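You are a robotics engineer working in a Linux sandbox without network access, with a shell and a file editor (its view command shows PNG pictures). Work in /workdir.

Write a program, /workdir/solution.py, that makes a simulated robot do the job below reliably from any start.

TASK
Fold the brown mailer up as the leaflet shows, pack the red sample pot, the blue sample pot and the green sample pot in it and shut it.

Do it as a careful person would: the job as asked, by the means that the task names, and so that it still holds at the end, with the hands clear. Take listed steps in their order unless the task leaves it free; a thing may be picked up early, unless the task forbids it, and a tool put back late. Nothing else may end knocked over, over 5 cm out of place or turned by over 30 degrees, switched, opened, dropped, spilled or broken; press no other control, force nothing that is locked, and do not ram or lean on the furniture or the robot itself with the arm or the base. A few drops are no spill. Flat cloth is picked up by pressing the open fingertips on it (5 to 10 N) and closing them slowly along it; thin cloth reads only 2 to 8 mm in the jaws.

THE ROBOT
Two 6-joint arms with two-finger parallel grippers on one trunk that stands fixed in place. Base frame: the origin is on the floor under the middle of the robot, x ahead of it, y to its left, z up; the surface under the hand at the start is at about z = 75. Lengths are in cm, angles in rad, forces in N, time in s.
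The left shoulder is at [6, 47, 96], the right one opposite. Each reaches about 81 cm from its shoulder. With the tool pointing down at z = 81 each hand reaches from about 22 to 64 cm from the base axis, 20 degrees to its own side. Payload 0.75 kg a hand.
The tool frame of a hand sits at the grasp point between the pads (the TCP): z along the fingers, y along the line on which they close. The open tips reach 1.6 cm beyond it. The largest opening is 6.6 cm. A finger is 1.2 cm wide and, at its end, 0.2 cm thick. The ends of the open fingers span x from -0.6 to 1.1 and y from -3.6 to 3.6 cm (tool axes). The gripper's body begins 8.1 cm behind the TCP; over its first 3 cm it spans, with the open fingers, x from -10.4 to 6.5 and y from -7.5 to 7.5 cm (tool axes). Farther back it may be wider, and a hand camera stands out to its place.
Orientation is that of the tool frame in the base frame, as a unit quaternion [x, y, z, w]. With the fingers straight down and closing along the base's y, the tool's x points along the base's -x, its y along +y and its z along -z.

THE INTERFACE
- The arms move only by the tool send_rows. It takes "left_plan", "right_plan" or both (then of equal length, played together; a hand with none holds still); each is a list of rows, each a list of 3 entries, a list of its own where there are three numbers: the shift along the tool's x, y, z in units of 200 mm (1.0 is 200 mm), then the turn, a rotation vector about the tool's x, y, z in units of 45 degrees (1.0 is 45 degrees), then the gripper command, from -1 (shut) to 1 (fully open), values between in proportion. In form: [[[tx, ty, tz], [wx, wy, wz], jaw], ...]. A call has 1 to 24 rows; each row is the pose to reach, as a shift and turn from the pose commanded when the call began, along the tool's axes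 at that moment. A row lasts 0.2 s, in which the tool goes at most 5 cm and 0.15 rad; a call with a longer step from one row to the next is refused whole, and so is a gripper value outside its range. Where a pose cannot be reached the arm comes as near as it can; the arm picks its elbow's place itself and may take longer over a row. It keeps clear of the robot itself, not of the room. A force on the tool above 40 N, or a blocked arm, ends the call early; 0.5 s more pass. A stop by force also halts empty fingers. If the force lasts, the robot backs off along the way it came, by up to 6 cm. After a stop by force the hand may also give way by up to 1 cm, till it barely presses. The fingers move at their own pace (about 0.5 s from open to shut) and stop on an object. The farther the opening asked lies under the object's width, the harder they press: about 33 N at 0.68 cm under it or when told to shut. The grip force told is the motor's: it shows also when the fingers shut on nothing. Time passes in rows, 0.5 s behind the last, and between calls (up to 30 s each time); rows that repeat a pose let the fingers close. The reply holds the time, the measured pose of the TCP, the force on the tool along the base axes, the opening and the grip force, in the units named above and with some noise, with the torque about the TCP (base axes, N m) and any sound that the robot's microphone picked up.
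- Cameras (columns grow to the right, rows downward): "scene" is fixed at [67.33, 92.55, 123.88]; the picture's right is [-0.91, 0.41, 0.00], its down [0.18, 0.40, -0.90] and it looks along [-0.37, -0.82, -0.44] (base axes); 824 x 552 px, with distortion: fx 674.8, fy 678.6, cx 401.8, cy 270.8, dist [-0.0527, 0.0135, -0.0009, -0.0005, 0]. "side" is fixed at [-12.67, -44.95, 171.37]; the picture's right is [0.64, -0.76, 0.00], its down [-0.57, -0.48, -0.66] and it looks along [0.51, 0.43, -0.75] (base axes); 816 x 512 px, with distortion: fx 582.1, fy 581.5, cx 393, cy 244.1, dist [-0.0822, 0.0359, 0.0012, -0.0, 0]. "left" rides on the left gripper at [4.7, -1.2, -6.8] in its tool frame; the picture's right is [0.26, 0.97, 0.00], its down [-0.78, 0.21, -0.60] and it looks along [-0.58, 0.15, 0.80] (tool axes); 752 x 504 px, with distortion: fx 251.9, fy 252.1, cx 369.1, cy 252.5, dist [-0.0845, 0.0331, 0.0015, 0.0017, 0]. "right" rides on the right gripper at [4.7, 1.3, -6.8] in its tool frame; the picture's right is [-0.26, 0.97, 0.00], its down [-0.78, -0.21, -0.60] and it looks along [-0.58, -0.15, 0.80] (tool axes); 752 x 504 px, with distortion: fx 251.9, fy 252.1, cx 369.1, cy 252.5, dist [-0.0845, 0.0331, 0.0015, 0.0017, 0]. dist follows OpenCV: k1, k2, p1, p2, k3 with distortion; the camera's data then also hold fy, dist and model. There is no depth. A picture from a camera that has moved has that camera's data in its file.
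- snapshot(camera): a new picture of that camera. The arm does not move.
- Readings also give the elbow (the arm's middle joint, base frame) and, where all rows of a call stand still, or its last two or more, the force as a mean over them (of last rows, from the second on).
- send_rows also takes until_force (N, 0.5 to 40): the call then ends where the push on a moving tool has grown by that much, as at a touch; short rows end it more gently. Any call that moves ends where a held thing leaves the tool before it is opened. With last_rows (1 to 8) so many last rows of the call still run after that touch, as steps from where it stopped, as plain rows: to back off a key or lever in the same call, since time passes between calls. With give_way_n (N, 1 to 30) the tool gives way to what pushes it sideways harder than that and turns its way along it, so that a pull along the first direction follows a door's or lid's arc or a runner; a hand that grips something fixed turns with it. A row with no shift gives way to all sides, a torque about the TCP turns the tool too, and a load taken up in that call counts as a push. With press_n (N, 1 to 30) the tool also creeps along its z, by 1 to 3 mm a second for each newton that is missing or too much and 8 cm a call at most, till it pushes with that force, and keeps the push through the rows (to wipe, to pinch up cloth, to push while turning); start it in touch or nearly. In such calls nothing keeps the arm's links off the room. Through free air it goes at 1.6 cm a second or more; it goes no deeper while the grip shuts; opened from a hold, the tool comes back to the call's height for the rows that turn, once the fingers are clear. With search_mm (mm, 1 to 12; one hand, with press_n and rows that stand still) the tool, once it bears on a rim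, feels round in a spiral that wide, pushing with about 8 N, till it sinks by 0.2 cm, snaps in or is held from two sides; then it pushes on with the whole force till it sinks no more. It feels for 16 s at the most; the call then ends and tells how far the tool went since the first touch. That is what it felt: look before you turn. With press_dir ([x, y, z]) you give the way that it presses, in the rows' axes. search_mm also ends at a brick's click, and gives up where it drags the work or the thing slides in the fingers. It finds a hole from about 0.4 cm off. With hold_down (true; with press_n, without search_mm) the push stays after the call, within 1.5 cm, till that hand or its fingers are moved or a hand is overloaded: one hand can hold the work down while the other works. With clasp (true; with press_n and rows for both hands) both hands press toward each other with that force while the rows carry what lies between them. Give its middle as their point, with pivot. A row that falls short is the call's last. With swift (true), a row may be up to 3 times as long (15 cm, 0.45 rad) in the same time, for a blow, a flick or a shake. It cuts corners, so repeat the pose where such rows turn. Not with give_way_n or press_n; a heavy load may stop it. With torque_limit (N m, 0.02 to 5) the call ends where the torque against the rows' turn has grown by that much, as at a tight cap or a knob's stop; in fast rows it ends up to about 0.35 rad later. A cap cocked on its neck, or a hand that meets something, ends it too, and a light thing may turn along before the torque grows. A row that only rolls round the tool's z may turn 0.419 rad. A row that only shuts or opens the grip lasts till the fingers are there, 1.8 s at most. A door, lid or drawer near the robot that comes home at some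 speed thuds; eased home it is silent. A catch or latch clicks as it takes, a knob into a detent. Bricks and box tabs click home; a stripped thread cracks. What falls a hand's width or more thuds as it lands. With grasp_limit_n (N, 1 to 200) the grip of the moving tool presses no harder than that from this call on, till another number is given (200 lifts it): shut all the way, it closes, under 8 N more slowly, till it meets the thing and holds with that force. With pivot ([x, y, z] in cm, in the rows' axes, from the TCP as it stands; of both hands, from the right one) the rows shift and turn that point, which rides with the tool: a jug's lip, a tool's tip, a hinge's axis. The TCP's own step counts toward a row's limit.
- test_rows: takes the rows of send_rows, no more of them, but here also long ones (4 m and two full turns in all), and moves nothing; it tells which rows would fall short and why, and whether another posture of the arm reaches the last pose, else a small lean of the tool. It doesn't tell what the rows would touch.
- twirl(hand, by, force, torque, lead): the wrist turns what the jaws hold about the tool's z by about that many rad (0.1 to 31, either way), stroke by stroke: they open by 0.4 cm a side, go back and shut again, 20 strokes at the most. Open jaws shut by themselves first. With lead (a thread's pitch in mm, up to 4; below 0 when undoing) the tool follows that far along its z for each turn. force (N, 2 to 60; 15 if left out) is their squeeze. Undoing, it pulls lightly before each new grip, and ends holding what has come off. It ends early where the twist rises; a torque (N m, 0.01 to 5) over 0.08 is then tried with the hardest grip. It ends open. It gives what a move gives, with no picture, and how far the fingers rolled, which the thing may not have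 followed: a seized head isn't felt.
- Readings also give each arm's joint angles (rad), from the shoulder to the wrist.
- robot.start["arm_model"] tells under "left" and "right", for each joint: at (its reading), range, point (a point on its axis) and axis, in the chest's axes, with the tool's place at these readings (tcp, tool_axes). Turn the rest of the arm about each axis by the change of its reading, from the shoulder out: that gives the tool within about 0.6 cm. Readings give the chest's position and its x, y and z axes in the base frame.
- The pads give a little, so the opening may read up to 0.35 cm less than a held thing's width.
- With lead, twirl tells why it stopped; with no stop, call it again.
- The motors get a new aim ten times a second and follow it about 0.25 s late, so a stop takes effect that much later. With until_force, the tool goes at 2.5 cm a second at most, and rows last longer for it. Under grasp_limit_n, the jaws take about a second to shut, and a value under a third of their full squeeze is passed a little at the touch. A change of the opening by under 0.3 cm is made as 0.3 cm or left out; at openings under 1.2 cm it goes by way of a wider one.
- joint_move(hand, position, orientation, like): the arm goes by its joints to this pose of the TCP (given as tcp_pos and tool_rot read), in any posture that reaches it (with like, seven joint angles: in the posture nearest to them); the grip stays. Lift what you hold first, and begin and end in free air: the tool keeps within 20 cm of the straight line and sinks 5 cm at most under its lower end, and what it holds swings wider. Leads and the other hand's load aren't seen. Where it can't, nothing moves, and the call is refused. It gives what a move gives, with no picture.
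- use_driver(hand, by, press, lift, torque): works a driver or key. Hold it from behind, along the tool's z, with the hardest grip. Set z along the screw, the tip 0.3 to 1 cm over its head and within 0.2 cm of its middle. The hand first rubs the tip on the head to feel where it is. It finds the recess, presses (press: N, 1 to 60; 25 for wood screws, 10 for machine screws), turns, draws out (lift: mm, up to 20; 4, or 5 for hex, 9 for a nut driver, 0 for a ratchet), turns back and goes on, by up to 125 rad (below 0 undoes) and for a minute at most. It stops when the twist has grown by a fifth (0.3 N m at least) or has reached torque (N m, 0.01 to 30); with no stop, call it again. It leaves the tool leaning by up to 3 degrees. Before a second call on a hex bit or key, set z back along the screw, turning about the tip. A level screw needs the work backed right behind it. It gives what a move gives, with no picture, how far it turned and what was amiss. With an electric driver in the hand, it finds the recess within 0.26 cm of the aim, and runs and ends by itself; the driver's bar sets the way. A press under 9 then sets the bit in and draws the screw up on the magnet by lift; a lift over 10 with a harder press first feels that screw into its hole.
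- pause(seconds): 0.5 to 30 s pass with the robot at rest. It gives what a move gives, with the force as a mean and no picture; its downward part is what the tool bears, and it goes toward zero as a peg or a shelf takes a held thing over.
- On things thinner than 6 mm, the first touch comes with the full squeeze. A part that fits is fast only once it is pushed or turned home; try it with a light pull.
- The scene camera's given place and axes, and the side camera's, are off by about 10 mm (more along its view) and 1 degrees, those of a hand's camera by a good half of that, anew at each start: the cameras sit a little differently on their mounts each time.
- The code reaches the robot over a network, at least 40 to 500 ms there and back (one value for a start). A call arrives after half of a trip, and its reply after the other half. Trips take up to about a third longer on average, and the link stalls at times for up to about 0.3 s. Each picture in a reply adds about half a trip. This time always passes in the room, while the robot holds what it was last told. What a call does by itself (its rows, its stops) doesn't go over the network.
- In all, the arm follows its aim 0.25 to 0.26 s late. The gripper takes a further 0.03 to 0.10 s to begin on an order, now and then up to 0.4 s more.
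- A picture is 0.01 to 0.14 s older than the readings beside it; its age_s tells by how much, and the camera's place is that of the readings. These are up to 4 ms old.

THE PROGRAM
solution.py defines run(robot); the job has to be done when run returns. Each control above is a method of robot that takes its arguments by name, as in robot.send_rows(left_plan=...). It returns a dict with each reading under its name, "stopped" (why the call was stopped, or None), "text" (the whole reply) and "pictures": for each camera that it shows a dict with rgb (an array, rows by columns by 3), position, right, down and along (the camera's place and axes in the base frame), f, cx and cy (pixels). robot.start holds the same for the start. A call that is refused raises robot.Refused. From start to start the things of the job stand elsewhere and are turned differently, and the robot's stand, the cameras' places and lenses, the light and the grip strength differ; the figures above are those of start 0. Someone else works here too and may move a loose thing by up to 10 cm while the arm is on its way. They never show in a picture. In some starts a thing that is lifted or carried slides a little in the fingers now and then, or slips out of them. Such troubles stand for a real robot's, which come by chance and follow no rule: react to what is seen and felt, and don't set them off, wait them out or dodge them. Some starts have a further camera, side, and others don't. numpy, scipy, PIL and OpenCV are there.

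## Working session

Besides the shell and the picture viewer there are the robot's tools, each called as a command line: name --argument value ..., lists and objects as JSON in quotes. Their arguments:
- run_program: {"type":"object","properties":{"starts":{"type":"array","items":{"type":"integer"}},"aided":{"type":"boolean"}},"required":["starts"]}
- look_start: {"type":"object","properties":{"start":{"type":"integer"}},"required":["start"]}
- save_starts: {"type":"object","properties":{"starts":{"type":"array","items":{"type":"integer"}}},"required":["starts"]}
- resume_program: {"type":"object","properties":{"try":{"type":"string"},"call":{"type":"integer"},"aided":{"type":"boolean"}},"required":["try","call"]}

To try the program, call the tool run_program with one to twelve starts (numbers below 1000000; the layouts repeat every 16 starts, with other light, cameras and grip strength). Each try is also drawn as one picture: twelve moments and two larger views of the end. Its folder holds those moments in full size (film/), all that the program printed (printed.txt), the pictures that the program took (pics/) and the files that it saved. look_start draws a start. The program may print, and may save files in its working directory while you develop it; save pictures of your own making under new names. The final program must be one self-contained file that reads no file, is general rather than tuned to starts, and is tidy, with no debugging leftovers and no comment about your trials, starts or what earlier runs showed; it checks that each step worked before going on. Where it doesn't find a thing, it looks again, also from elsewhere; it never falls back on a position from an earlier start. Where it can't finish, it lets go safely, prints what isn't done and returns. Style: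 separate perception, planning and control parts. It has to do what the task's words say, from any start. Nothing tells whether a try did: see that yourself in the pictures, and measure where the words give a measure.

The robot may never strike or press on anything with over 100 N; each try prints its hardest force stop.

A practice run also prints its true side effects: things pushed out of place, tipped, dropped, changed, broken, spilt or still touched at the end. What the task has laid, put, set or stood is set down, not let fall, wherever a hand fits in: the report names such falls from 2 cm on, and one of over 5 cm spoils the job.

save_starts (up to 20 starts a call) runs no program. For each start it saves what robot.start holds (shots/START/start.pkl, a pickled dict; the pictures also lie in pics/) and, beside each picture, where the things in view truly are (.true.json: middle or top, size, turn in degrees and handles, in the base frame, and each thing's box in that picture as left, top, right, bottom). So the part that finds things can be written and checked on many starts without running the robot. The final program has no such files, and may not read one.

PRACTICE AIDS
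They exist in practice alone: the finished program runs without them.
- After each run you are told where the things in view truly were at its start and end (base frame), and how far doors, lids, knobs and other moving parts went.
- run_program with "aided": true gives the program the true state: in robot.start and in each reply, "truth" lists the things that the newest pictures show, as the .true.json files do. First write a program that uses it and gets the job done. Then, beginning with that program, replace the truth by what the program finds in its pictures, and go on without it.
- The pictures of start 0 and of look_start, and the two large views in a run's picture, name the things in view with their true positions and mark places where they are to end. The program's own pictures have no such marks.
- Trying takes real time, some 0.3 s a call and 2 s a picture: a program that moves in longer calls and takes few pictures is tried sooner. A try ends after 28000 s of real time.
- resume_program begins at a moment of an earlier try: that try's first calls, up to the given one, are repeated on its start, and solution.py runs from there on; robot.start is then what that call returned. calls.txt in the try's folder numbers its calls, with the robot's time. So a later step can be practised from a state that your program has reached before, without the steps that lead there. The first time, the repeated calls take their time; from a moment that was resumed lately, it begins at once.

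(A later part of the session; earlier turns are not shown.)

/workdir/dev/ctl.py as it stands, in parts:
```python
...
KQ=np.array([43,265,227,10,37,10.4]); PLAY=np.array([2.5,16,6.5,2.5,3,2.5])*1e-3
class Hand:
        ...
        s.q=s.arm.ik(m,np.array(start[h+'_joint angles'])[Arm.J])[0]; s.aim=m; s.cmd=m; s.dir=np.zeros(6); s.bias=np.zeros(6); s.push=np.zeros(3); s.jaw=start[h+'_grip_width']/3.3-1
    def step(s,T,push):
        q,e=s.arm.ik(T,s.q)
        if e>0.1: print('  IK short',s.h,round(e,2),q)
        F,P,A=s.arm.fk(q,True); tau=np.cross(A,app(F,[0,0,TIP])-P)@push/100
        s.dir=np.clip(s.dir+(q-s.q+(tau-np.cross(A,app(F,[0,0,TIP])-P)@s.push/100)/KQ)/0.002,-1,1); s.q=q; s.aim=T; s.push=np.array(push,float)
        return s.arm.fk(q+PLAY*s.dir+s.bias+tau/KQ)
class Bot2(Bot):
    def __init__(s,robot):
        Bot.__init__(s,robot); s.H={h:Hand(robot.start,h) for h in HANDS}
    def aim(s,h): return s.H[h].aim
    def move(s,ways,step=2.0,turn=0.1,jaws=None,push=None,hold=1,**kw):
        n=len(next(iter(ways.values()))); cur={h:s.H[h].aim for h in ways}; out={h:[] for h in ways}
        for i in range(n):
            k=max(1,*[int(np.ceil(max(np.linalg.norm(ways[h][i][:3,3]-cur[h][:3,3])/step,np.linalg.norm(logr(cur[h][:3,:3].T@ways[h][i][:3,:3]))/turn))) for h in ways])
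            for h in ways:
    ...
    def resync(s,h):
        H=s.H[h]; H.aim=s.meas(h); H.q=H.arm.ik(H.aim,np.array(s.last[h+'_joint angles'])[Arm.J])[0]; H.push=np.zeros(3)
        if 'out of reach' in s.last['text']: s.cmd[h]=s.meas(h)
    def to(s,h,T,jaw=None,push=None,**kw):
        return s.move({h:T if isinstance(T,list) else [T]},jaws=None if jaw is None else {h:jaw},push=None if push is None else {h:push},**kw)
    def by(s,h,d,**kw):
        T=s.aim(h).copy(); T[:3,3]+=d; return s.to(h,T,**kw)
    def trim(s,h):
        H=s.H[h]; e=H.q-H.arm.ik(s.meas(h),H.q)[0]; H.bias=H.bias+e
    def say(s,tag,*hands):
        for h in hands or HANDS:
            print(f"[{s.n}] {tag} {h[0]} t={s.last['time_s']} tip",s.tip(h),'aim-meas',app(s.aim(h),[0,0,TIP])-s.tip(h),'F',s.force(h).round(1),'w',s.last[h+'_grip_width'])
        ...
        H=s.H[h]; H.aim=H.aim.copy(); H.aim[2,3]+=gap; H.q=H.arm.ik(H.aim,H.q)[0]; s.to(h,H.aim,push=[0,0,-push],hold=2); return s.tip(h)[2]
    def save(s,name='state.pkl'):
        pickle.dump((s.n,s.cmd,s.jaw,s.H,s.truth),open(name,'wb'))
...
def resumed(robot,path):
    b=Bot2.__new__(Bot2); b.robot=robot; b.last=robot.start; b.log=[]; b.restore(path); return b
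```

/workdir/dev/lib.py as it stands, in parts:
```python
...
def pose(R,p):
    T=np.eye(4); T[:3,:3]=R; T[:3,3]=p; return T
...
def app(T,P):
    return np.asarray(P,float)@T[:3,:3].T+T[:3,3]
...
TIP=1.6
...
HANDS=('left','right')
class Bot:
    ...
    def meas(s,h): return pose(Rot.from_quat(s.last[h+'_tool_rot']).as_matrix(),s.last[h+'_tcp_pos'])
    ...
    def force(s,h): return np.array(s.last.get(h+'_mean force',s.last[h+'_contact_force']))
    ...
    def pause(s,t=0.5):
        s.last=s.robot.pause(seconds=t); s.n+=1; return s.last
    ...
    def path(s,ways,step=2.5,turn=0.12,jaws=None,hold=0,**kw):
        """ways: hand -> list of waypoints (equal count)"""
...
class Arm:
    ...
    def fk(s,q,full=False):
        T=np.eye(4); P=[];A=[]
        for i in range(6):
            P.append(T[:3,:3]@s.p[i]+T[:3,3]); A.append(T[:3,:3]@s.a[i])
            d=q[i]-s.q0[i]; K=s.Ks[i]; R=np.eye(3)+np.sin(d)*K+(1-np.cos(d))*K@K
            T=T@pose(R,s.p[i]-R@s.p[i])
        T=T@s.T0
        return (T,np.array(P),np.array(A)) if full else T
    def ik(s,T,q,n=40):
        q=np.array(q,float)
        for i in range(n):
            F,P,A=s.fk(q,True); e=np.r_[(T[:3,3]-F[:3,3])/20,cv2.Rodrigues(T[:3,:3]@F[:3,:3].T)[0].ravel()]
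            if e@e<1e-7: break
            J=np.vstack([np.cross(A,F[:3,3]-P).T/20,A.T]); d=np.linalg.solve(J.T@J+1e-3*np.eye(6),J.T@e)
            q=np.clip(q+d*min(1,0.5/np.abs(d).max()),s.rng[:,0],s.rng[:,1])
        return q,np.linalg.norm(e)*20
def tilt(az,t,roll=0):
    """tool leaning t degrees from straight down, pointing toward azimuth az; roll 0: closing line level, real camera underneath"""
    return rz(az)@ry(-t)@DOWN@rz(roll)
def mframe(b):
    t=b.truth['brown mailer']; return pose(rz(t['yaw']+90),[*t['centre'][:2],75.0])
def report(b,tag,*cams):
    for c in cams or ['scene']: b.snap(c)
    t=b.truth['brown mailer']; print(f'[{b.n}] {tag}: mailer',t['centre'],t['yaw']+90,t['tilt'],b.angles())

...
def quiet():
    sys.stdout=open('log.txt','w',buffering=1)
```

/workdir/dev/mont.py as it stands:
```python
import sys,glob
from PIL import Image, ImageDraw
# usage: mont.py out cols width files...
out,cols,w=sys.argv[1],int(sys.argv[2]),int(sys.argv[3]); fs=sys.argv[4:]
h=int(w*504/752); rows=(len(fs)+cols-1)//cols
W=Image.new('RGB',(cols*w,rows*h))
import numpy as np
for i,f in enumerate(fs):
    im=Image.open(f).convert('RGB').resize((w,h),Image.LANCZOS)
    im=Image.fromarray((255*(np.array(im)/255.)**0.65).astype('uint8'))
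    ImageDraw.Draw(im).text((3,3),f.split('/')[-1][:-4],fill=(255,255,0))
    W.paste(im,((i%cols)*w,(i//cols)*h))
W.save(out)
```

run_program --starts '[12]' --aided true

```text
start 12: the program ran to its end; ended at 50 s after 33 calls; force stops 0; side effects: mailer is still touched; picture: runs/006_start12/film.png
truly, at the start (base frame, cm): brown mailer middle [37.7, 11.9, 75.1], turned -83.0 degrees; red sample pot middle [27.1, -22.8, 77.2], turned -87.0 degrees; brown mailer inside top [38.1, 12.0, 75.3], turned -83.0 degrees; blue sample pot middle [34.6, -22.5, 77.2], turned -87.0 degrees; green sample pot middle [42.1, -22.1, 77.2], turned -87.0 degrees; brown mailer front wall middle [28.8, 10.9, 75.1], turned to 0.0 degrees (shut 90.0, open 0.0); brown mailer right front ear middle [30.2, -0.7, 75.1], turned to -0.0 degrees (shut 90.0, open 0.0); sample board middle [34.6, -22.5, 75.2], turned -87.0 degrees; brown mailer right outer wall middle [39.2, -0.5, 75.1], turned to -0.0 degrees (shut 90.0, open 0.0); brown mailer right wall top middle [39.6, -4.0, 75.1], turned to 0.0 degrees (shut 90.0, open 0.0); brown mailer back wall middle [46.8, 13.0, 75.1], turned to -0.0 degrees (shut 90.0, open 0.0); brown mailer right inner wall middle [40.0, -7.4, 75.1], turned to 0.0 degrees (shut 90.0, open 0.0); brown mailer right back ear middle [48.0, 1.4, 75.1], turned to 0.0 degrees (shut 90.0, open 0.0); brown mailer left front ear middle [27.5, 22.4, 75.1], turned to -0.0 degrees (shut 90.0, open 0.0); brown mailer left outer wall middle [36.3, 24.3, 75.1], turned to -0.0 degrees (shut 90.0, open 0.0); brown mailer left back ear middle [45.3, 24.5, 75.1], turned to 0.0 degrees (shut 90.0, open 0.0)
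truly, at the end (base frame, cm): brown mailer middle [43.4, 7.4, 75.1], turned -85.0 degrees; red sample pot middle [27.1, -22.8, 77.2], turned -87.0 degrees; brown mailer inside top [43.8, 7.4, 75.3], turned -85.0 degrees; blue sample pot middle [34.6, -22.5, 77.2], turned -87.0 degrees; green sample pot middle [42.1, -22.1, 77.2], turned -87.0 degrees; brown mailer front wall middle [34.4, 6.6, 75.1], turned to 0.0 degrees (shut 90.0, open 0.0); brown mailer right outer wall middle [44.5, -5.1, 75.2], turned to 0.1 degrees (shut 90.0, open 0.0); brown mailer left front ear middle [33.5, 18.2, 75.2], turned to 0.0 degrees (shut 90.0, open 0.0); brown mailer right front ear middle [35.5, -5.0, 75.2], turned to 0.0 degrees (shut 90.0, open 0.0); brown mailer right wall top middle [44.8, -8.6, 75.2], turned to -0.0 degrees (shut 90.0, open 0.0); brown mailer back wall middle [52.4, 8.2, 75.1], turned to 0.0 degrees (shut 90.0, open 0.0); brown mailer right back ear middle [53.3, -3.4, 75.2], turned to 0.2 degrees (shut 90.0, open 0.0); brown mailer left outer wall middle [42.3, 19.8, 75.2], turned to 0.0 degrees (shut 90.0, open 0.0); brown mailer right inner wall middle [45.1, -12.0, 75.2], turned to -0.0 degrees (shut 90.0, open 0.0); brown mailer left wall top middle [42.0, 23.3, 75.2], turned to 0.0 degrees (shut 90.0, open 0.0); brown mailer left inner wall middle [41.7, 26.7, 75.2], turned to 0.0 degrees (shut 90.0, open 0.0)
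truly, parts that move: brown mailer front wall turns from 90 (shut) to 0 (open) degrees: 0 at the start, 0 to 0.1 on the way, 0 at the end; brown mailer right front ear turns from 90 (shut) to 0 (open) degrees: -0 at the start, -0 to -0 on the way, 0 at the end; brown mailer right outer wall turns from 90 (shut) to 0 (open) degrees: -0 at the start, -0 to 0.2 on the way, 0.1 at the end; brown mailer right wall top turns from 90 (shut) to 0 (open) degrees: 0 at the start, 0 to 0 on the way, -0 at the end; brown mailer back wall turns from 90 (shut) to 0 (open) degrees: -0 at the start, -0 to -0 on the way, 0 at the end; brown mailer right inner wall turns from 90 (shut) to 0 (open) degrees: 0 at the start, 0 to 0 on the way, -0 at the end; brown mailer right back ear turns from 90 (shut) to 0 (open) degrees: 0 at the start, 0 to 0.2 on the way, 0.2 at the end; brown mailer left front ear turns from 90 (shut) to 0 (open) degrees: -0 at the start, -0 to -0 on the way, 0 at the end
```

```bash
cd /workdir; R=$(ls -d runs/* | tail -1); cat $R/log.txt;  python3 dev/mont.py tmp/m.png 3 600 $(ls $R/pics/*.png | grep -v 000_ | tail -6)
```

```text
[1] above l t=3.3 tip [37.29 13.98 76.45] aim-meas [ 0.17 -0.09  0.05] F [ 0.6 -0.8  2.3] w 6.6
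[3] touch l t=6.8 tip [37.44 13.98 75.37] aim-meas [ 0.02 -0.09  0.  ] F [ 0.2 -1.5 15.4] w 6.6
[4] dragged l t=10.8 tip [43.78  8.95 75.33] aim-meas [0.22 0.05 0.04] F [-9.1  8.2  9.8] w 6.58
[5] drag: mailer [43.5, 7.5, 75.1] 5.0 0 {}
[7] drag: mailer [43.4, 7.7, 75.2] 5.0 0 {}
[9] above r t=20.4 tip [43.45  2.35 76.18] aim-meas [0.39 0.36 0.82] F [-5.3 -5.9  3.3] w 0.0
[11] touch r t=24.3 tip [43.96  2.84 75.94] aim-meas [-0.13 -0.12  0.03] F [7.3 9.7 9.2] w 0.0
[12] above l t=25.9 tip [29.66 11.43 76.65] aim-meas [-0.15  0.08 -0.15] F [ 0.6 -1.1  2.6] w 0.0
[14] touch l t=29.6 tip [29.43 11.54 75.28] aim-meas [ 0.09 -0.03  0.01] F [-2.2  1.8 17.9] w 0.0
[16] on table: mailer [43.4, 7.5, 75.1] 5.0 0 {}
[18] in l t=33.0 tip [29.44 11.51 75.28] aim-meas [ 0.48 -0.    0.01] F [-8.5  8.2 11. ] w 0.0
[19] in l t=34.4 tip [29.75 11.34 75.3 ] aim-meas [ 0.57  0.16 -0.01] F [-9.9  8.4  9.8] w 0.0
[20] in l t=35.8 tip [30.02 11.23 75.29] aim-meas [ 0.7   0.28 -0.  ] F [-11.4   8.6  12.3] w 0.0
[21] in l t=37.2 tip [30.39 11.12 75.28] aim-meas [0.73 0.39 0.01] F [-10.8   7.1  11. ] w 0.0
[22] in l t=38.5 tip [30.68 11.04 75.27] aim-meas [0.84 0.46 0.02] F [-12.    7.2  11.3] w 0.0
[23] in l t=39.9 tip [31.16 11.12 75.27] aim-meas [0.76 0.38 0.02] F [-10.6   5.2   9.8] w 0.0
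[25] pushed: mailer [43.4, 7.4, 75.1] 5.0 0 {}
[26] up l t=42.0 tip [32.02 11.37 75.51] aim-meas [0.   0.14 0.18] F [-2.2  1.4 -2.7] w 0.0
[27] up l t=43.4 tip [32.17 11.45 75.79] aim-meas [-0.05  0.05  0.3 ] F [-0.9  0.9 -4.1] w 0.0
[28] up l t=44.8 tip [32.26 11.47 76.21] aim-meas [-0.04  0.04  0.28] F [-0.3 -0.2 -4.6] w 0.0
[29] up l t=46.1 tip [32.34 11.52 76.63] aim-meas [-0.02 -0.02  0.26] F [-0.4  1.  -4.4] w 0.0
[30] up l t=47.5 tip [32.45 11.55 77.09] aim-meas [-0.03 -0.05  0.2 ] F [-0.3  0.5 -4.5] w 0.0
[31] up l t=48.9 tip [32.52 11.54 77.42] aim-meas [-0.   -0.04  0.27] F [-0.5  0.6 -4.2] w 0.0
[33] lifted: mailer [43.4, 7.4, 75.1] 5.0 0 {}
```

View /workdir/tmp/m.png

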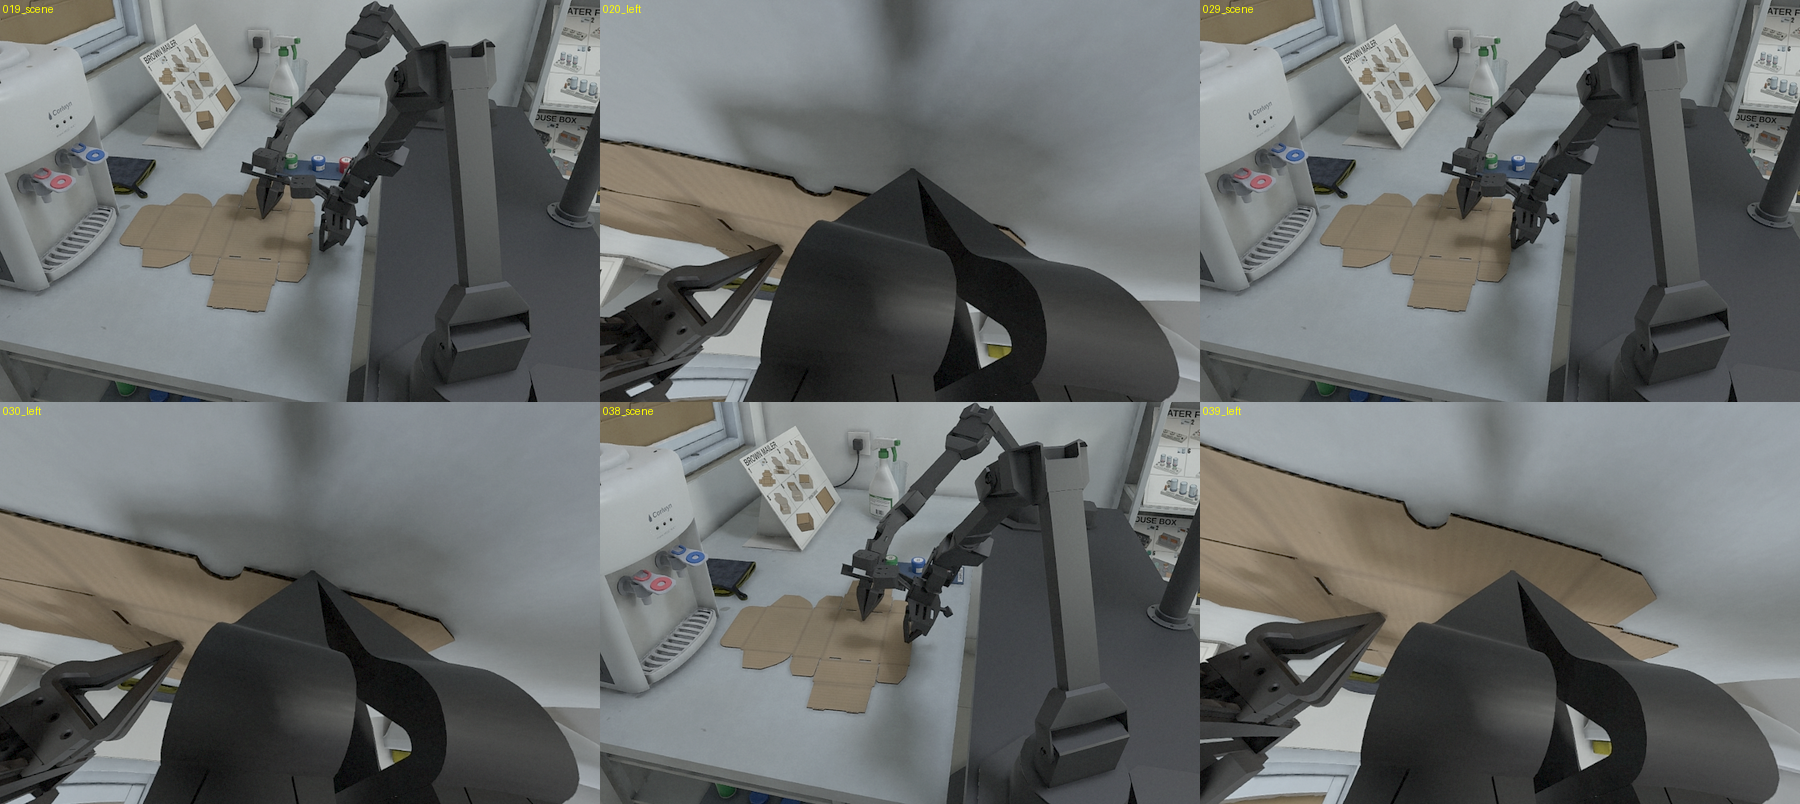

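```bash
cd /workdir; python3 - <<'E'
s=open('dev/ctl.py').read()
a=s.index("    def step(s,T,push):"); b=s.index("class Bot2")
s=s[:a]+'''    def step(s,T,push):
        q,e=s.arm.ik(T,s.q)
        if e>0.1: print('  IK short',s.h,round(e,2),q)
        F,P,A=s.arm.fk(q,True); u=q+np.cross(A,app(F,getattr(s,'point',[0,0,TIP]))-P)@push/100/KQ
        s.dir=np.clip(s.dir+(u-getattr(s,'u',s.q))/0.002,-1,1); s.q=q; s.u=u; s.aim=T; s.push=np.array(push,float)
        return s.arm.fk(u+PLAY*s.dir+s.bias)
'''+s[b:]
a=s.index("    def say(s,tag"); b=s.index("    def save(")
s=s[:a]+'''    def pt(s,h): return app(s.meas(h),getattr(s.H[h],'point',[0,0,TIP]))
    def apt(s,h): return app(s.aim(h),getattr(s.H[h],'point',[0,0,TIP]))
    def at(s,h,R,p): return pose(R,np.asarray(p,float)-R@getattr(s.H[h],'point',[0,0,TIP]))
    def say(s,tag,*hands):
        for h in hands or HANDS:
            print(f"[{s.n}] {tag} {h[0]} t={s.last['time_s']} pt",s.pt(h),'aim-meas',s.apt(h)-s.pt(h),'F',s.force(h).round(1),'w',s.last[h+'_grip_width'])
    def touch(s,h,floor,push=5,rate=0.3):
        """lower until the tip stops; then press"""
        s.trim(h); s.by(h,[0,0,floor-0.3-s.apt(h)[2]],step=rate)
        for i in range(4):
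            gap=s.pt(h)[2]-s.apt(h)[2]
            if gap>0.25: break
            s.by(h,[0,0,-0.4])
        s.by(h,[0,0,gap],push=[0,0,-push],hold=2); return s.pt(h)[2]
'''+s[b:]
s=s.replace("H.push=np.zeros(3)\n        if 'out","H.push=np.zeros(3); H.u=H.q\n        if 'out")
open('dev/ctl.py','w').write(s)
E
cat > solution.py <<'E'
import sys; sys.path.insert(0,'/workdir/dev')
from ctl import *
def run(robot):
    quiet(); b=resumed(robot,'/workdir/runs/006_start12/state.pkl'); M=mframe(b)
    P=lambda *p: app(M,p); U=M[:3,0]
    b.by('left',[0,0,3],push=[0,0,0])
    R=M[:3,:3]@tilt(0,20,90); s=-np.sign(R[0,1]); print(R)
    b.H['left'].point=np.array([0,s*3.3,TIP])
    b.to('left',b.at('left',R,P(-13.3,8,3)),jaw=1); b.to('left',b.at('left',R,P(-13.3,8,1.2))); b.say('above','left')
    b.touch('left',75,0.5); b.say('touch','left')
    report(b,'on table','left')
    for i in range(5):
        b.by('left',U*0.5,hold=2); b.say('in','left')
    report(b,'pushed','left')
    b.pause(); b.save()
    for i in range(6):
        b.by('left',U*0.1+[0,0,0.4],hold=2,push=[0,0,0]); b.say('up','left')
        if i%2: report(b,'lifted','left')
    report(b,'lifted','scene')
E
```

```text
(no output)
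```

resume_program --try "006_start12" --call 17 --aided true

```text
start 12: the program ran to its end; ended at 60 s after 23 calls; force stops 0; side effects: mailer is still touched; picture: runs/007_start12/film.png
truly, at the start (base frame, cm): brown mailer middle [37.7, 11.9, 75.1], turned -83.0 degrees; red sample pot middle [27.1, -22.8, 77.2], turned -87.0 degrees; brown mailer inside top [38.1, 12.0, 75.3], turned -83.0 degrees; blue sample pot middle [34.6, -22.5, 77.2], turned -87.0 degrees; green sample pot middle [42.1, -22.1, 77.2], turned -87.0 degrees; brown mailer front wall middle [28.8, 10.9, 75.1], turned to 0.0 degrees (shut 90.0, open 0.0); brown mailer right front ear middle [30.2, -0.7, 75.1], turned to -0.0 degrees (shut 90.0, open 0.0); sample board middle [34.6, -22.5, 75.2], turned -87.0 degrees; brown mailer right outer wall middle [39.2, -0.5, 75.1], turned to -0.0 degrees (shut 90.0, open 0.0); brown mailer right wall top middle [39.6, -4.0, 75.1], turned to 0.0 degrees (shut 90.0, open 0.0); brown mailer back wall middle [46.8, 13.0, 75.1], turned to -0.0 degrees (shut 90.0, open 0.0); brown mailer right inner wall middle [40.0, -7.4, 75.1], turned to 0.0 degrees (shut 90.0, open 0.0); brown mailer right back ear middle [48.0, 1.4, 75.1], turned to 0.0 degrees (shut 90.0, open 0.0); brown mailer left front ear middle [27.5, 22.4, 75.1], turned to -0.0 degrees (shut 90.0, open 0.0); brown mailer left outer wall middle [36.3, 24.3, 75.1], turned to -0.0 degrees (shut 90.0, open 0.0); brown mailer left back ear middle [45.3, 24.5, 75.1], turned to 0.0 degrees (shut 90.0, open 0.0)
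truly, at the end (base frame, cm): brown mailer middle [43.8, 7.2, 75.1], turned -87.0 degrees; red sample pot middle [27.1, -22.8, 77.2], turned -87.0 degrees; brown mailer inside top [44.2, 7.2, 75.3], turned -87.0 degrees; blue sample pot middle [34.6, -22.5, 77.2], turned -87.0 degrees; green sample pot middle [42.1, -22.1, 77.2], turned -87.0 degrees; brown mailer left front ear middle [34.3, 18.4, 75.2], turned to 0.0 degrees (shut 90.0, open 0.0); brown mailer right outer wall middle [44.3, -5.3, 75.2], turned to 0.1 degrees (shut 90.0, open 0.0); brown mailer front wall middle [34.7, 6.8, 75.1], turned to 0.0 degrees (shut 90.0, open 0.0); brown mailer right front ear middle [35.4, -4.8, 75.2], turned to 0.0 degrees (shut 90.0, open 0.0); brown mailer right wall top middle [44.5, -8.8, 75.2], turned to -0.0 degrees (shut 90.0, open 0.0); brown mailer back wall middle [52.8, 7.6, 75.1], turned to 0.0 degrees (shut 90.0, open 0.0); brown mailer left outer wall middle [43.2, 19.7, 75.2], turned to 0.0 degrees (shut 90.0, open 0.0); brown mailer right back ear middle [53.2, -4.0, 75.2], turned to 0.2 degrees (shut 90.0, open 0.0); brown mailer left wall top middle [43.0, 23.2, 75.2], turned to 0.0 degrees (shut 90.0, open 0.0); brown mailer right inner wall middle [44.6, -12.2, 75.2], turned to -0.0 degrees (shut 90.0, open 0.0); brown mailer left inner wall middle [42.9, 26.6, 75.2], turned to -0.0 degrees (shut 90.0, open 0.0)
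truly, parts that move: brown mailer front wall turns from 90 (shut) to 0 (open) degrees: 0 at the start, 0 to 0.1 on the way, 0 at the end; brown mailer right front ear turns from 90 (shut) to 0 (open) degrees: -0 at the start, -0 to -0 on the way, 0 at the end; brown mailer right outer wall turns from 90 (shut) to 0 (open) degrees: -0 at the start, -0 to 0.2 on the way, 0.1 at the end; brown mailer right wall top turns from 90 (shut) to 0 (open) degrees: 0 at the start, 0 to 0 on the way, -0 at the end; brown mailer back wall turns from 90 (shut) to 0 (open) degrees: -0 at the start, -0 to -0 on the way, 0 at the end; brown mailer right inner wall turns from 90 (shut) to 0 (open) degrees: 0 at the start, 0 to 0 on the way, -0 at the end; brown mailer right back ear turns from 90 (shut) to 0 (open) degrees: 0 at the start, 0 to 0.2 on the way, 0.2 at the end; brown mailer left front ear turns from 90 (shut) to 0 (open) degrees: -0 at the start, -0 to -0 on the way, 0 at the end
```

```bash
cd /workdir; cat > dev/show.sh <<'E'
#!/bin/bash
# show.sh [n pictures] [cols] [width]
cd /workdir; R=$(ls -dt runs/* | sort | tail -1); echo $R; cat $R/log.txt; grep -A12 Traceback $R/printed.txt; python3 dev/mont.py tmp/m.png ${2:-3} ${3:-520} $(ls $R/pics/*.png | grep -v 000_ | tail -${1:-6})
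E
chmod +x dev/show.sh; dev/show.sh
```

```text
runs/007_start12
[[-0.09  0.94  0.34]
 [ 1.    0.08  0.03]
 [-0.    0.34 -0.94]]
[20] above l t=38.4 pt [29.46 14.47 75.96] aim-meas [-0.01 -0.16  0.24] F [ 0.  -0.1  1.5] w 6.6
[22] touch l t=41.8 pt [29.42 14.38 75.1 ] aim-meas [ 0.04 -0.07 -0.01] F [ 0.8 -0.5 -2.4] w 6.6
[23] on table: mailer [43.4, 7.4, 75.1] 5.0 0 {}
[24] in l t=43.5 pt [29.88 14.16 75.22] aim-meas [ 0.07  0.2  -0.13] F [-3.1  4.5  1.8] w 6.6
[25] in l t=44.9 pt [30.46 14.17 75.26] aim-meas [-0.01  0.23 -0.17] F [-3.6  5.3  1.3] w 6.6
[26] in l t=46.2 pt [30.88 14.23 75.13] aim-meas [ 0.06  0.22 -0.04] F [-3.9  5.2  2.1] w 6.6
[27] in l t=47.6 pt [31.03 14.18 75.13] aim-meas [ 0.41  0.3  -0.04] F [-7.6  6.4  3. ] w 6.6
[28] in l t=49.1 pt [31.54 14.17 75.18] aim-meas [ 0.4   0.35 -0.09] F [-7.4  5.8  1.9] w 6.6
[29] pushed: mailer [43.7, 7.2, 75.1] 3.0 0 {}
[31] up l t=52.0 pt [31.94 14.39 75.5 ] aim-meas [ 0.1   0.14 -0.02] F [-1.9  1.  -4. ] w 6.6
[32] up l t=53.4 pt [32.06 14.38 75.96] aim-meas [ 0.08  0.16 -0.08] F [-0.7  0.7 -4.7] w 6.6
[33] lifted: mailer [43.8, 7.2, 75.1] 3.0 0 {}
[34] up l t=55.2 pt [32.17 14.37 76.31] aim-meas [ 0.07  0.18 -0.03] F [-0.6  1.1 -4.3] w 6.6
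[35] up l t=56.5 pt [32.27 14.38 76.65] aim-meas [0.07 0.18 0.03] F [-0.6  1.  -4.5] w 6.6
[36] lifted: mailer [43.8, 7.2, 75.1] 3.0 0 {}
[37] up l t=58.2 pt [32.41 14.4  76.99] aim-meas [0.03 0.17 0.1 ] F [ 0.2 -0.1 -4.5] w 6.6
[38] up l t=59.6 pt [32.5  14.48 77.5 ] aim-meas [ 0.04  0.1  -0.02] F [-0.3  0.5 -4.4] w 6.6
[39] lifted: mailer [43.8, 7.2, 75.1] 3.0 0 {}
[40] lifted: mailer [43.8, 7.2, 75.1] 3.0 0 {}
```

View /workdir/tmp/m.png

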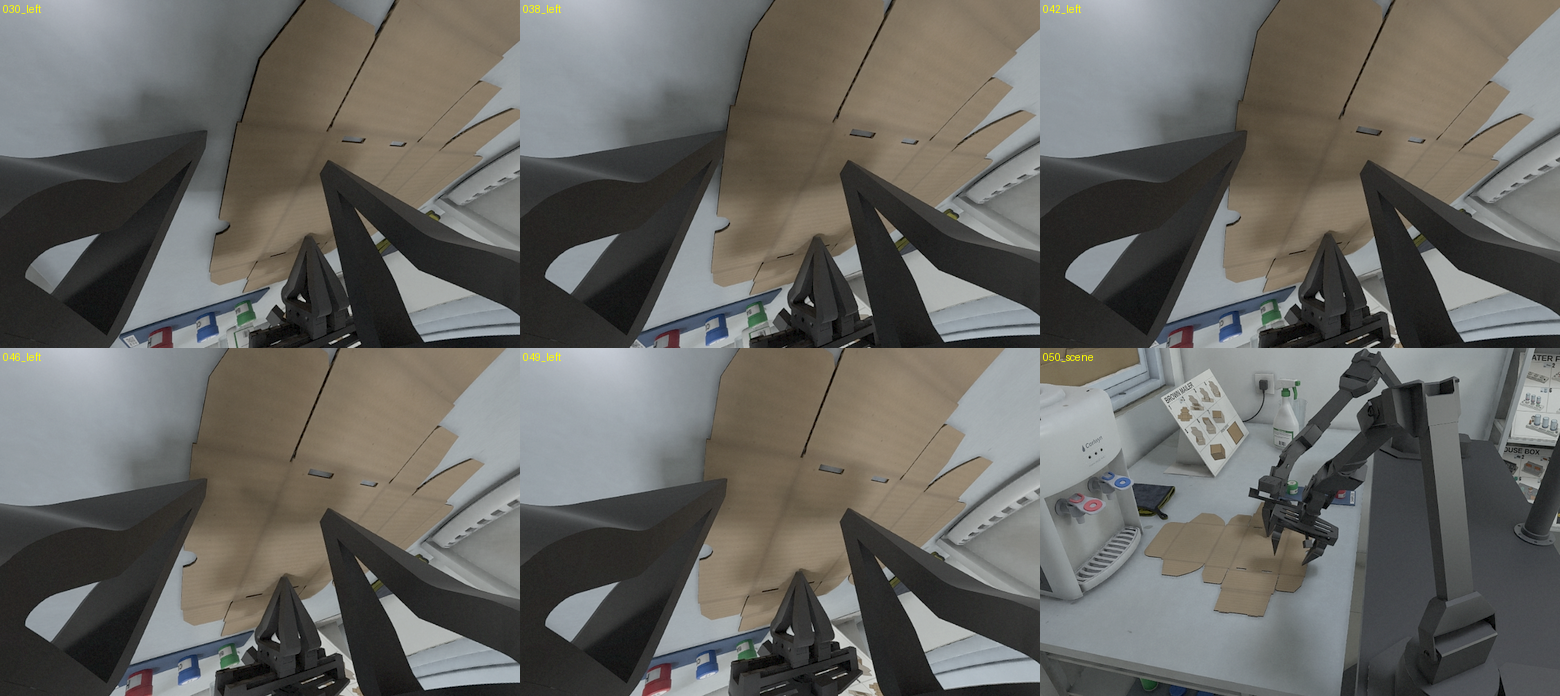

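```bash
cd /workdir; cat > solution.py <<'E'
import sys; sys.path.insert(0,'/workdir/dev')
from ctl import *
def run(robot):
    quiet(); b=resumed(robot,'/workdir/runs/006_start12/state.pkl'); M=mframe(b)
    P=lambda *p: app(M,p); U=-M[:3,1]
    b.by('left',[0,0,5],push=[0,0,0]); b.by('right',[0,0,0],push=[0,0,-15])
    R=M[:3,:3]@tilt(-90,45,90); s=-np.sign(R[:,1]@U); print(R)
    b.H['left'].point=np.array([0,s*3.3,TIP])
    b.to('left',b.at('left',R,P(0,24,5)),jaw=1); b.to('left',b.at('left',R,P(0,23.6,1.2))); b.say('above','left')
    b.touch('left',75,2); b.say('touch','left')
    report(b,'on table','left')
    for i in range(5):
        b.by('left',U*0.5,hold=2); b.say('in','left')
    report(b,'pushed','left')
    b.pause(); b.save()
    for i in range(6):
        b.by('left',U*0.05+[0,0,0.3],hold=2,push=[0,0,0]); b.say('up','left')
        if i%2: report(b,'lifted','left')
    report(b,'lifted','scene')
E
```

```text
(no output)
```

resume_program --try "006_start12" --call 17 --aided true

```text
start 12: the program ran to its end; ended at 70 s after 29 calls; force stops 0; side effects: mailer is still touched; picture: runs/008_start12/film.png
truly, at the start (base frame, cm): brown mailer middle [37.7, 11.9, 75.1], turned -83.0 degrees; red sample pot middle [27.1, -22.8, 77.2], turned -87.0 degrees; brown mailer inside top [38.1, 12.0, 75.3], turned -83.0 degrees; blue sample pot middle [34.6, -22.5, 77.2], turned -87.0 degrees; green sample pot middle [42.1, -22.1, 77.2], turned -87.0 degrees; brown mailer front wall middle [28.8, 10.9, 75.1], turned to 0.0 degrees (shut 90.0, open 0.0); brown mailer right front ear middle [30.2, -0.7, 75.1], turned to -0.0 degrees (shut 90.0, open 0.0); sample board middle [34.6, -22.5, 75.2], turned -87.0 degrees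; brown mailer right outer wall middle [39.2, -0.5, 75.1], turned to -0.0 degrees (shut 90.0, open 0.0); brown mailer right wall top middle [39.6, -4.0, 75.1], turned to 0.0 degrees (shut 90.0, open 0.0); brown mailer back wall middle [46.8, 13.0, 75.1], turned to -0.0 degrees (shut 90.0, open 0.0); brown mailer right inner wall middle [40.0, -7.4, 75.1], turned to 0.0 degrees (shut 90.0, open 0.0); brown mailer right back ear middle [48.0, 1.4, 75.1], turned to 0.0 degrees (shut 90.0, open 0.0); brown mailer left front ear middle [27.5, 22.4, 75.1], turned to -0.0 degrees (shut 90.0, open 0.0); brown mailer left outer wall middle [36.3, 24.3, 75.1], turned to -0.0 degrees (shut 90.0, open 0.0); brown mailer left back ear middle [45.3, 24.5, 75.1], turned to 0.0 degrees (shut 90.0, open 0.0)
truly, at the end (base frame, cm): brown mailer middle [43.2, 7.1, 75.1], turned -85.0 degrees; red sample pot middle [27.1, -22.8, 77.2], turned -87.0 degrees; brown mailer inside top [43.6, 7.1, 75.3], turned -85.0 degrees; blue sample pot middle [34.6, -22.5, 77.2], turned -87.0 degrees; green sample pot middle [42.1, -22.1, 77.2], turned -87.0 degrees; brown mailer right outer wall middle [44.4, -5.3, 75.2], turned to 0.7 degrees (shut 90.0, open 0.0); brown mailer front wall middle [34.2, 6.2, 75.2], turned to 0.1 degrees (shut 90.0, open 0.0); brown mailer right front ear middle [35.4, -5.3, 75.2], turned to 0.0 degrees (shut 90.0, open 0.0); brown mailer right wall top middle [44.7, -8.8, 75.2], turned to -0.0 degrees (shut 90.0, open 0.0); brown mailer back wall middle [52.2, 8.0, 75.2], turned to 0.0 degrees (shut 90.0, open 0.0); brown mailer right back ear middle [53.2, -3.6, 75.2], turned to 0.2 degrees (shut 90.0, open 0.0); brown mailer right inner wall middle [45.0, -12.2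, 75.3], turned to -0.0 degrees (shut 90.0, open 0.0); brown mailer left outer wall middle [42.0, 19.5, 75.2], turned to 0.0 degrees (shut 90.0, open 0.0); brown mailer left front ear middle [33.2, 17.8, 75.2], turned to 0.0 degrees (shut 90.0, open 0.0); brown mailer left back ear middle [51.0, 19.5, 75.2], turned to 0.0 degrees (shut 90.0, open 0.0); brown mailer lid middle [61.1, 8.8, 75.2], turned to -0.0 degrees (shut 90.0, open 0.0)
truly, parts that move: brown mailer front wall turns from 90 (shut) to 0 (open) degrees: 0 at the start, 0 to 0.2 on the way, 0.1 at the end; brown mailer right front ear turns from 90 (shut) to 0 (open) degrees: -0 at the start, -0 to -0 on the way, 0 at the end; brown mailer right outer wall turns from 90 (shut) to 0 (open) degrees: -0 at the start, -0 to 0.7 on the way, 0.7 at the end; brown mailer right wall top turns from 90 (shut) to 0 (open) degrees: 0 at the start, 0 to 0 on the way, -0 at the end; brown mailer back wall turns from 90 (shut) to 0 (open) degrees: -0 at the start, -0 to -0 on the way, 0 at the end; brown mailer right inner wall turns from 90 (shut) to 0 (open) degrees: 0 at the start, 0 to 0 on the way, -0 at the end; brown mailer right back ear turns from 90 (shut) to 0 (open) degrees: 0 at the start, 0 to 0.2 on the way, 0.2 at the end; brown mailer left front ear turns from 90 (shut) to 0 (open) degrees: -0 at the start, -0 to -0 on the way, 0 at the end
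```

```bash
cd /workdir; dev/show.sh
```

```text
runs/008_start12
[[ 1.    0.06  0.06]
 [ 0.09 -0.7  -0.7 ]
 [-0.    0.71 -0.71]]
  IK short left 4.37 [ 0.68  0.22  2.5  -3.05  0.39  2.37]
  IK short left 8.53 [ 0.62  0.22  2.52 -3.05  0.43  2.41]
  IK short left 12.31 [ 0.55  0.23  2.55 -3.05  0.48  2.42]
  IK short left 15.8 [ 0.49  0.23  2.58 -3.05  0.54  2.41]
  IK short left 19.1 [ 0.41  0.23  2.61 -3.05  0.6   2.37]
  IK short left 22.29 [ 0.34  0.23  2.64 -3.05  0.65  2.32]
  IK short left 25.41 [ 0.26  0.23  2.68 -3.05  0.7   2.25]
  IK short left 28.47 [ 0.19  0.22  2.71 -3.05  0.73  2.18]
  IK short left 31.49 [ 0.11  0.21  2.75 -3.05  0.76  2.11]
  IK short left 34.45 [ 0.04  0.19  2.79 -3.05  0.79  2.03]
  IK short left 37.37 [-0.04  0.18  2.83 -3.05  0.8   1.96]
  IK short left 40.23 [-0.11  0.15  2.87 -3.05  0.81  1.89]
  IK short left 43.08 [-0.18  0.13  2.91 -3.05  0.82  1.83]
  IK short left 46.02 [-0.25  0.11  2.95 -3.05  0.84  1.77]
  IK short left 49.25 [-0.34  0.12  3.   -3.05  0.92  1.66]
  IK short left 46.4 [-0.27  0.2   2.92 -3.05  0.86  1.57]
  IK short left 44.07 [-0.21  0.28  2.85 -3.05  0.8   1.59]
[22] above l t=43.8 pt [33.15 53.41 75.8 ] aim-meas [  8.19 -22.4    0.4 ] F [-3.   0.3  4.4] w 6.6
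  IK short left 43.72 [-0.2   0.29  2.83 -3.05  0.79  1.6 ]
  IK short left 43.47 [-0.19  0.3   2.83 -3.05  0.79  1.59]
  IK short left 43.22 [-0.19  0.31  2.82 -3.05  0.79  1.58]
  IK short left 42.96 [-0.18  0.33  2.81 -3.05  0.79  1.58]
  IK short left 42.72 [-0.18  0.34  2.8  -3.05  0.78  1.57]
  IK short left 42.4 [-0.17  0.36  2.79 -3.05  0.78  1.56]
  IK short left 42.08 [-0.17  0.38  2.78 -3.05  0.78  1.55]
  IK short left 41.78 [-0.16  0.39  2.77 -3.05  0.78  1.54]
  IK short left 41.48 [-0.16  0.41  2.76 -3.05  0.78  1.53]
  IK short left 41.51 [-0.16  0.41  2.76 -3.05  0.78  1.53]
[28] touch l t=51.8 pt [34.41 52.64 73.18] aim-meas [  6.93 -21.63  -0.02] F [ 2.5 -0.2  0.8] w 6.6
[29] on table: mailer [43.2, 7.2, 75.1] 5.0 0 {'right outer wall': 0.7}
  IK short left 41.17 [-0.14  0.41  2.75 -3.05  0.78  1.54]
[30] in l t=53.5 pt [34.74 52.15 73.17] aim-meas [  6.65 -21.63  -0.01] F [-3.2  0.1  3.8] w 6.6
  IK short left 40.84 [-0.12  0.42  2.73 -3.05  0.78  1.55]
[31] in l t=54.9 pt [35.28 51.55 73.05] aim-meas [  6.15 -21.53   0.11] F [-2.5 -0.3  4.9] w 6.6
  IK short left 40.51 [-0.09  0.43  2.72 -3.05  0.78  1.56]
[32] in l t=56.3 pt [35.87 50.93 73.05] aim-meas [  5.6  -21.42   0.11] F [-3.2 -0.2  5. ] w 6.6
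  IK short left 40.18 [-0.07  0.43  2.71 -3.05  0.78  1.57]
[33] in l t=57.7 pt [36.42 50.44 72.99] aim-meas [  5.1  -21.42   0.17] F [-2.8  0.5  4.6] w 6.6
  IK short left 39.87 [-0.05  0.44  2.69 -3.05  0.78  1.58]
[34] in l t=59.0 pt [37.18 49.79 73.05] aim-meas [  4.38 -21.27   0.11] F [-3.9 -0.3  3.6] w 6.6
[35] pushed: mailer [43.2, 7.1, 75.1] 5.0 0 {'right outer wall': 0.7}
  IK short left 40.03 [-0.06  0.43  2.7  -3.05  0.78  1.59]
[37] up l t=62.0 pt [37.47 49.93 73.56] aim-meas [  4.1  -21.46  -0.11] F [ 3.4  0.5 -5.5] w 6.6
  IK short left 40.2 [-0.06  0.42  2.71 -3.05  0.78  1.6 ]
[38] up l t=63.4 pt [37.42 49.98 73.91] aim-meas [  4.15 -21.56  -0.16] F [ 2.8  0.4 -7.1] w 6.6
[39] lifted: mailer [43.2, 7.1, 75.1] 5.0 0 {'right outer wall': 0.7}
  IK short left 40.38 [-0.06  0.4   2.71 -3.05  0.78  1.6 ]
[40] up l t=65.1 pt [37.38 50.03 74.14] aim-meas [  4.2  -21.66  -0.08] F [ 2.9 -0.6 -7.2] w 6.6
  IK short left 40.56 [-0.06  0.39  2.72 -3.05  0.78  1.61]
[41] up l t=66.5 pt [37.3  50.06 74.38] aim-meas [  4.28 -21.74  -0.02] F [ 3.1  0.5 -6.7] w 6.6
[42] lifted: mailer [43.2, 7.1, 75.1] 5.0 0 {'right outer wall': 0.7}
  IK short left 40.74 [-0.06  0.38  2.72 -3.05  0.78  1.62]
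[43] up l t=68.2 pt [37.35 50.03 74.71] aim-meas [  4.23 -21.76  -0.05] F [ 3.  -0.5 -6.8] w 6.6
  IK short left 40.92 [-0.06  0.37  2.73 -3.05  0.78  1.63]
[44] up l t=69.6 pt [37.41 50.12 75.14] aim-meas [  4.18 -21.9   -0.18] F [ 3.1 -0.4 -5.8] w 6.6
[45] lifted: mailer [43.2, 7.1, 75.1] 5.0 0 {'right outer wall': 0.7}
[46] lifted: mailer [43.2, 7.1, 75.1] 5.0 0 {'right outer wall': 0.7}
```

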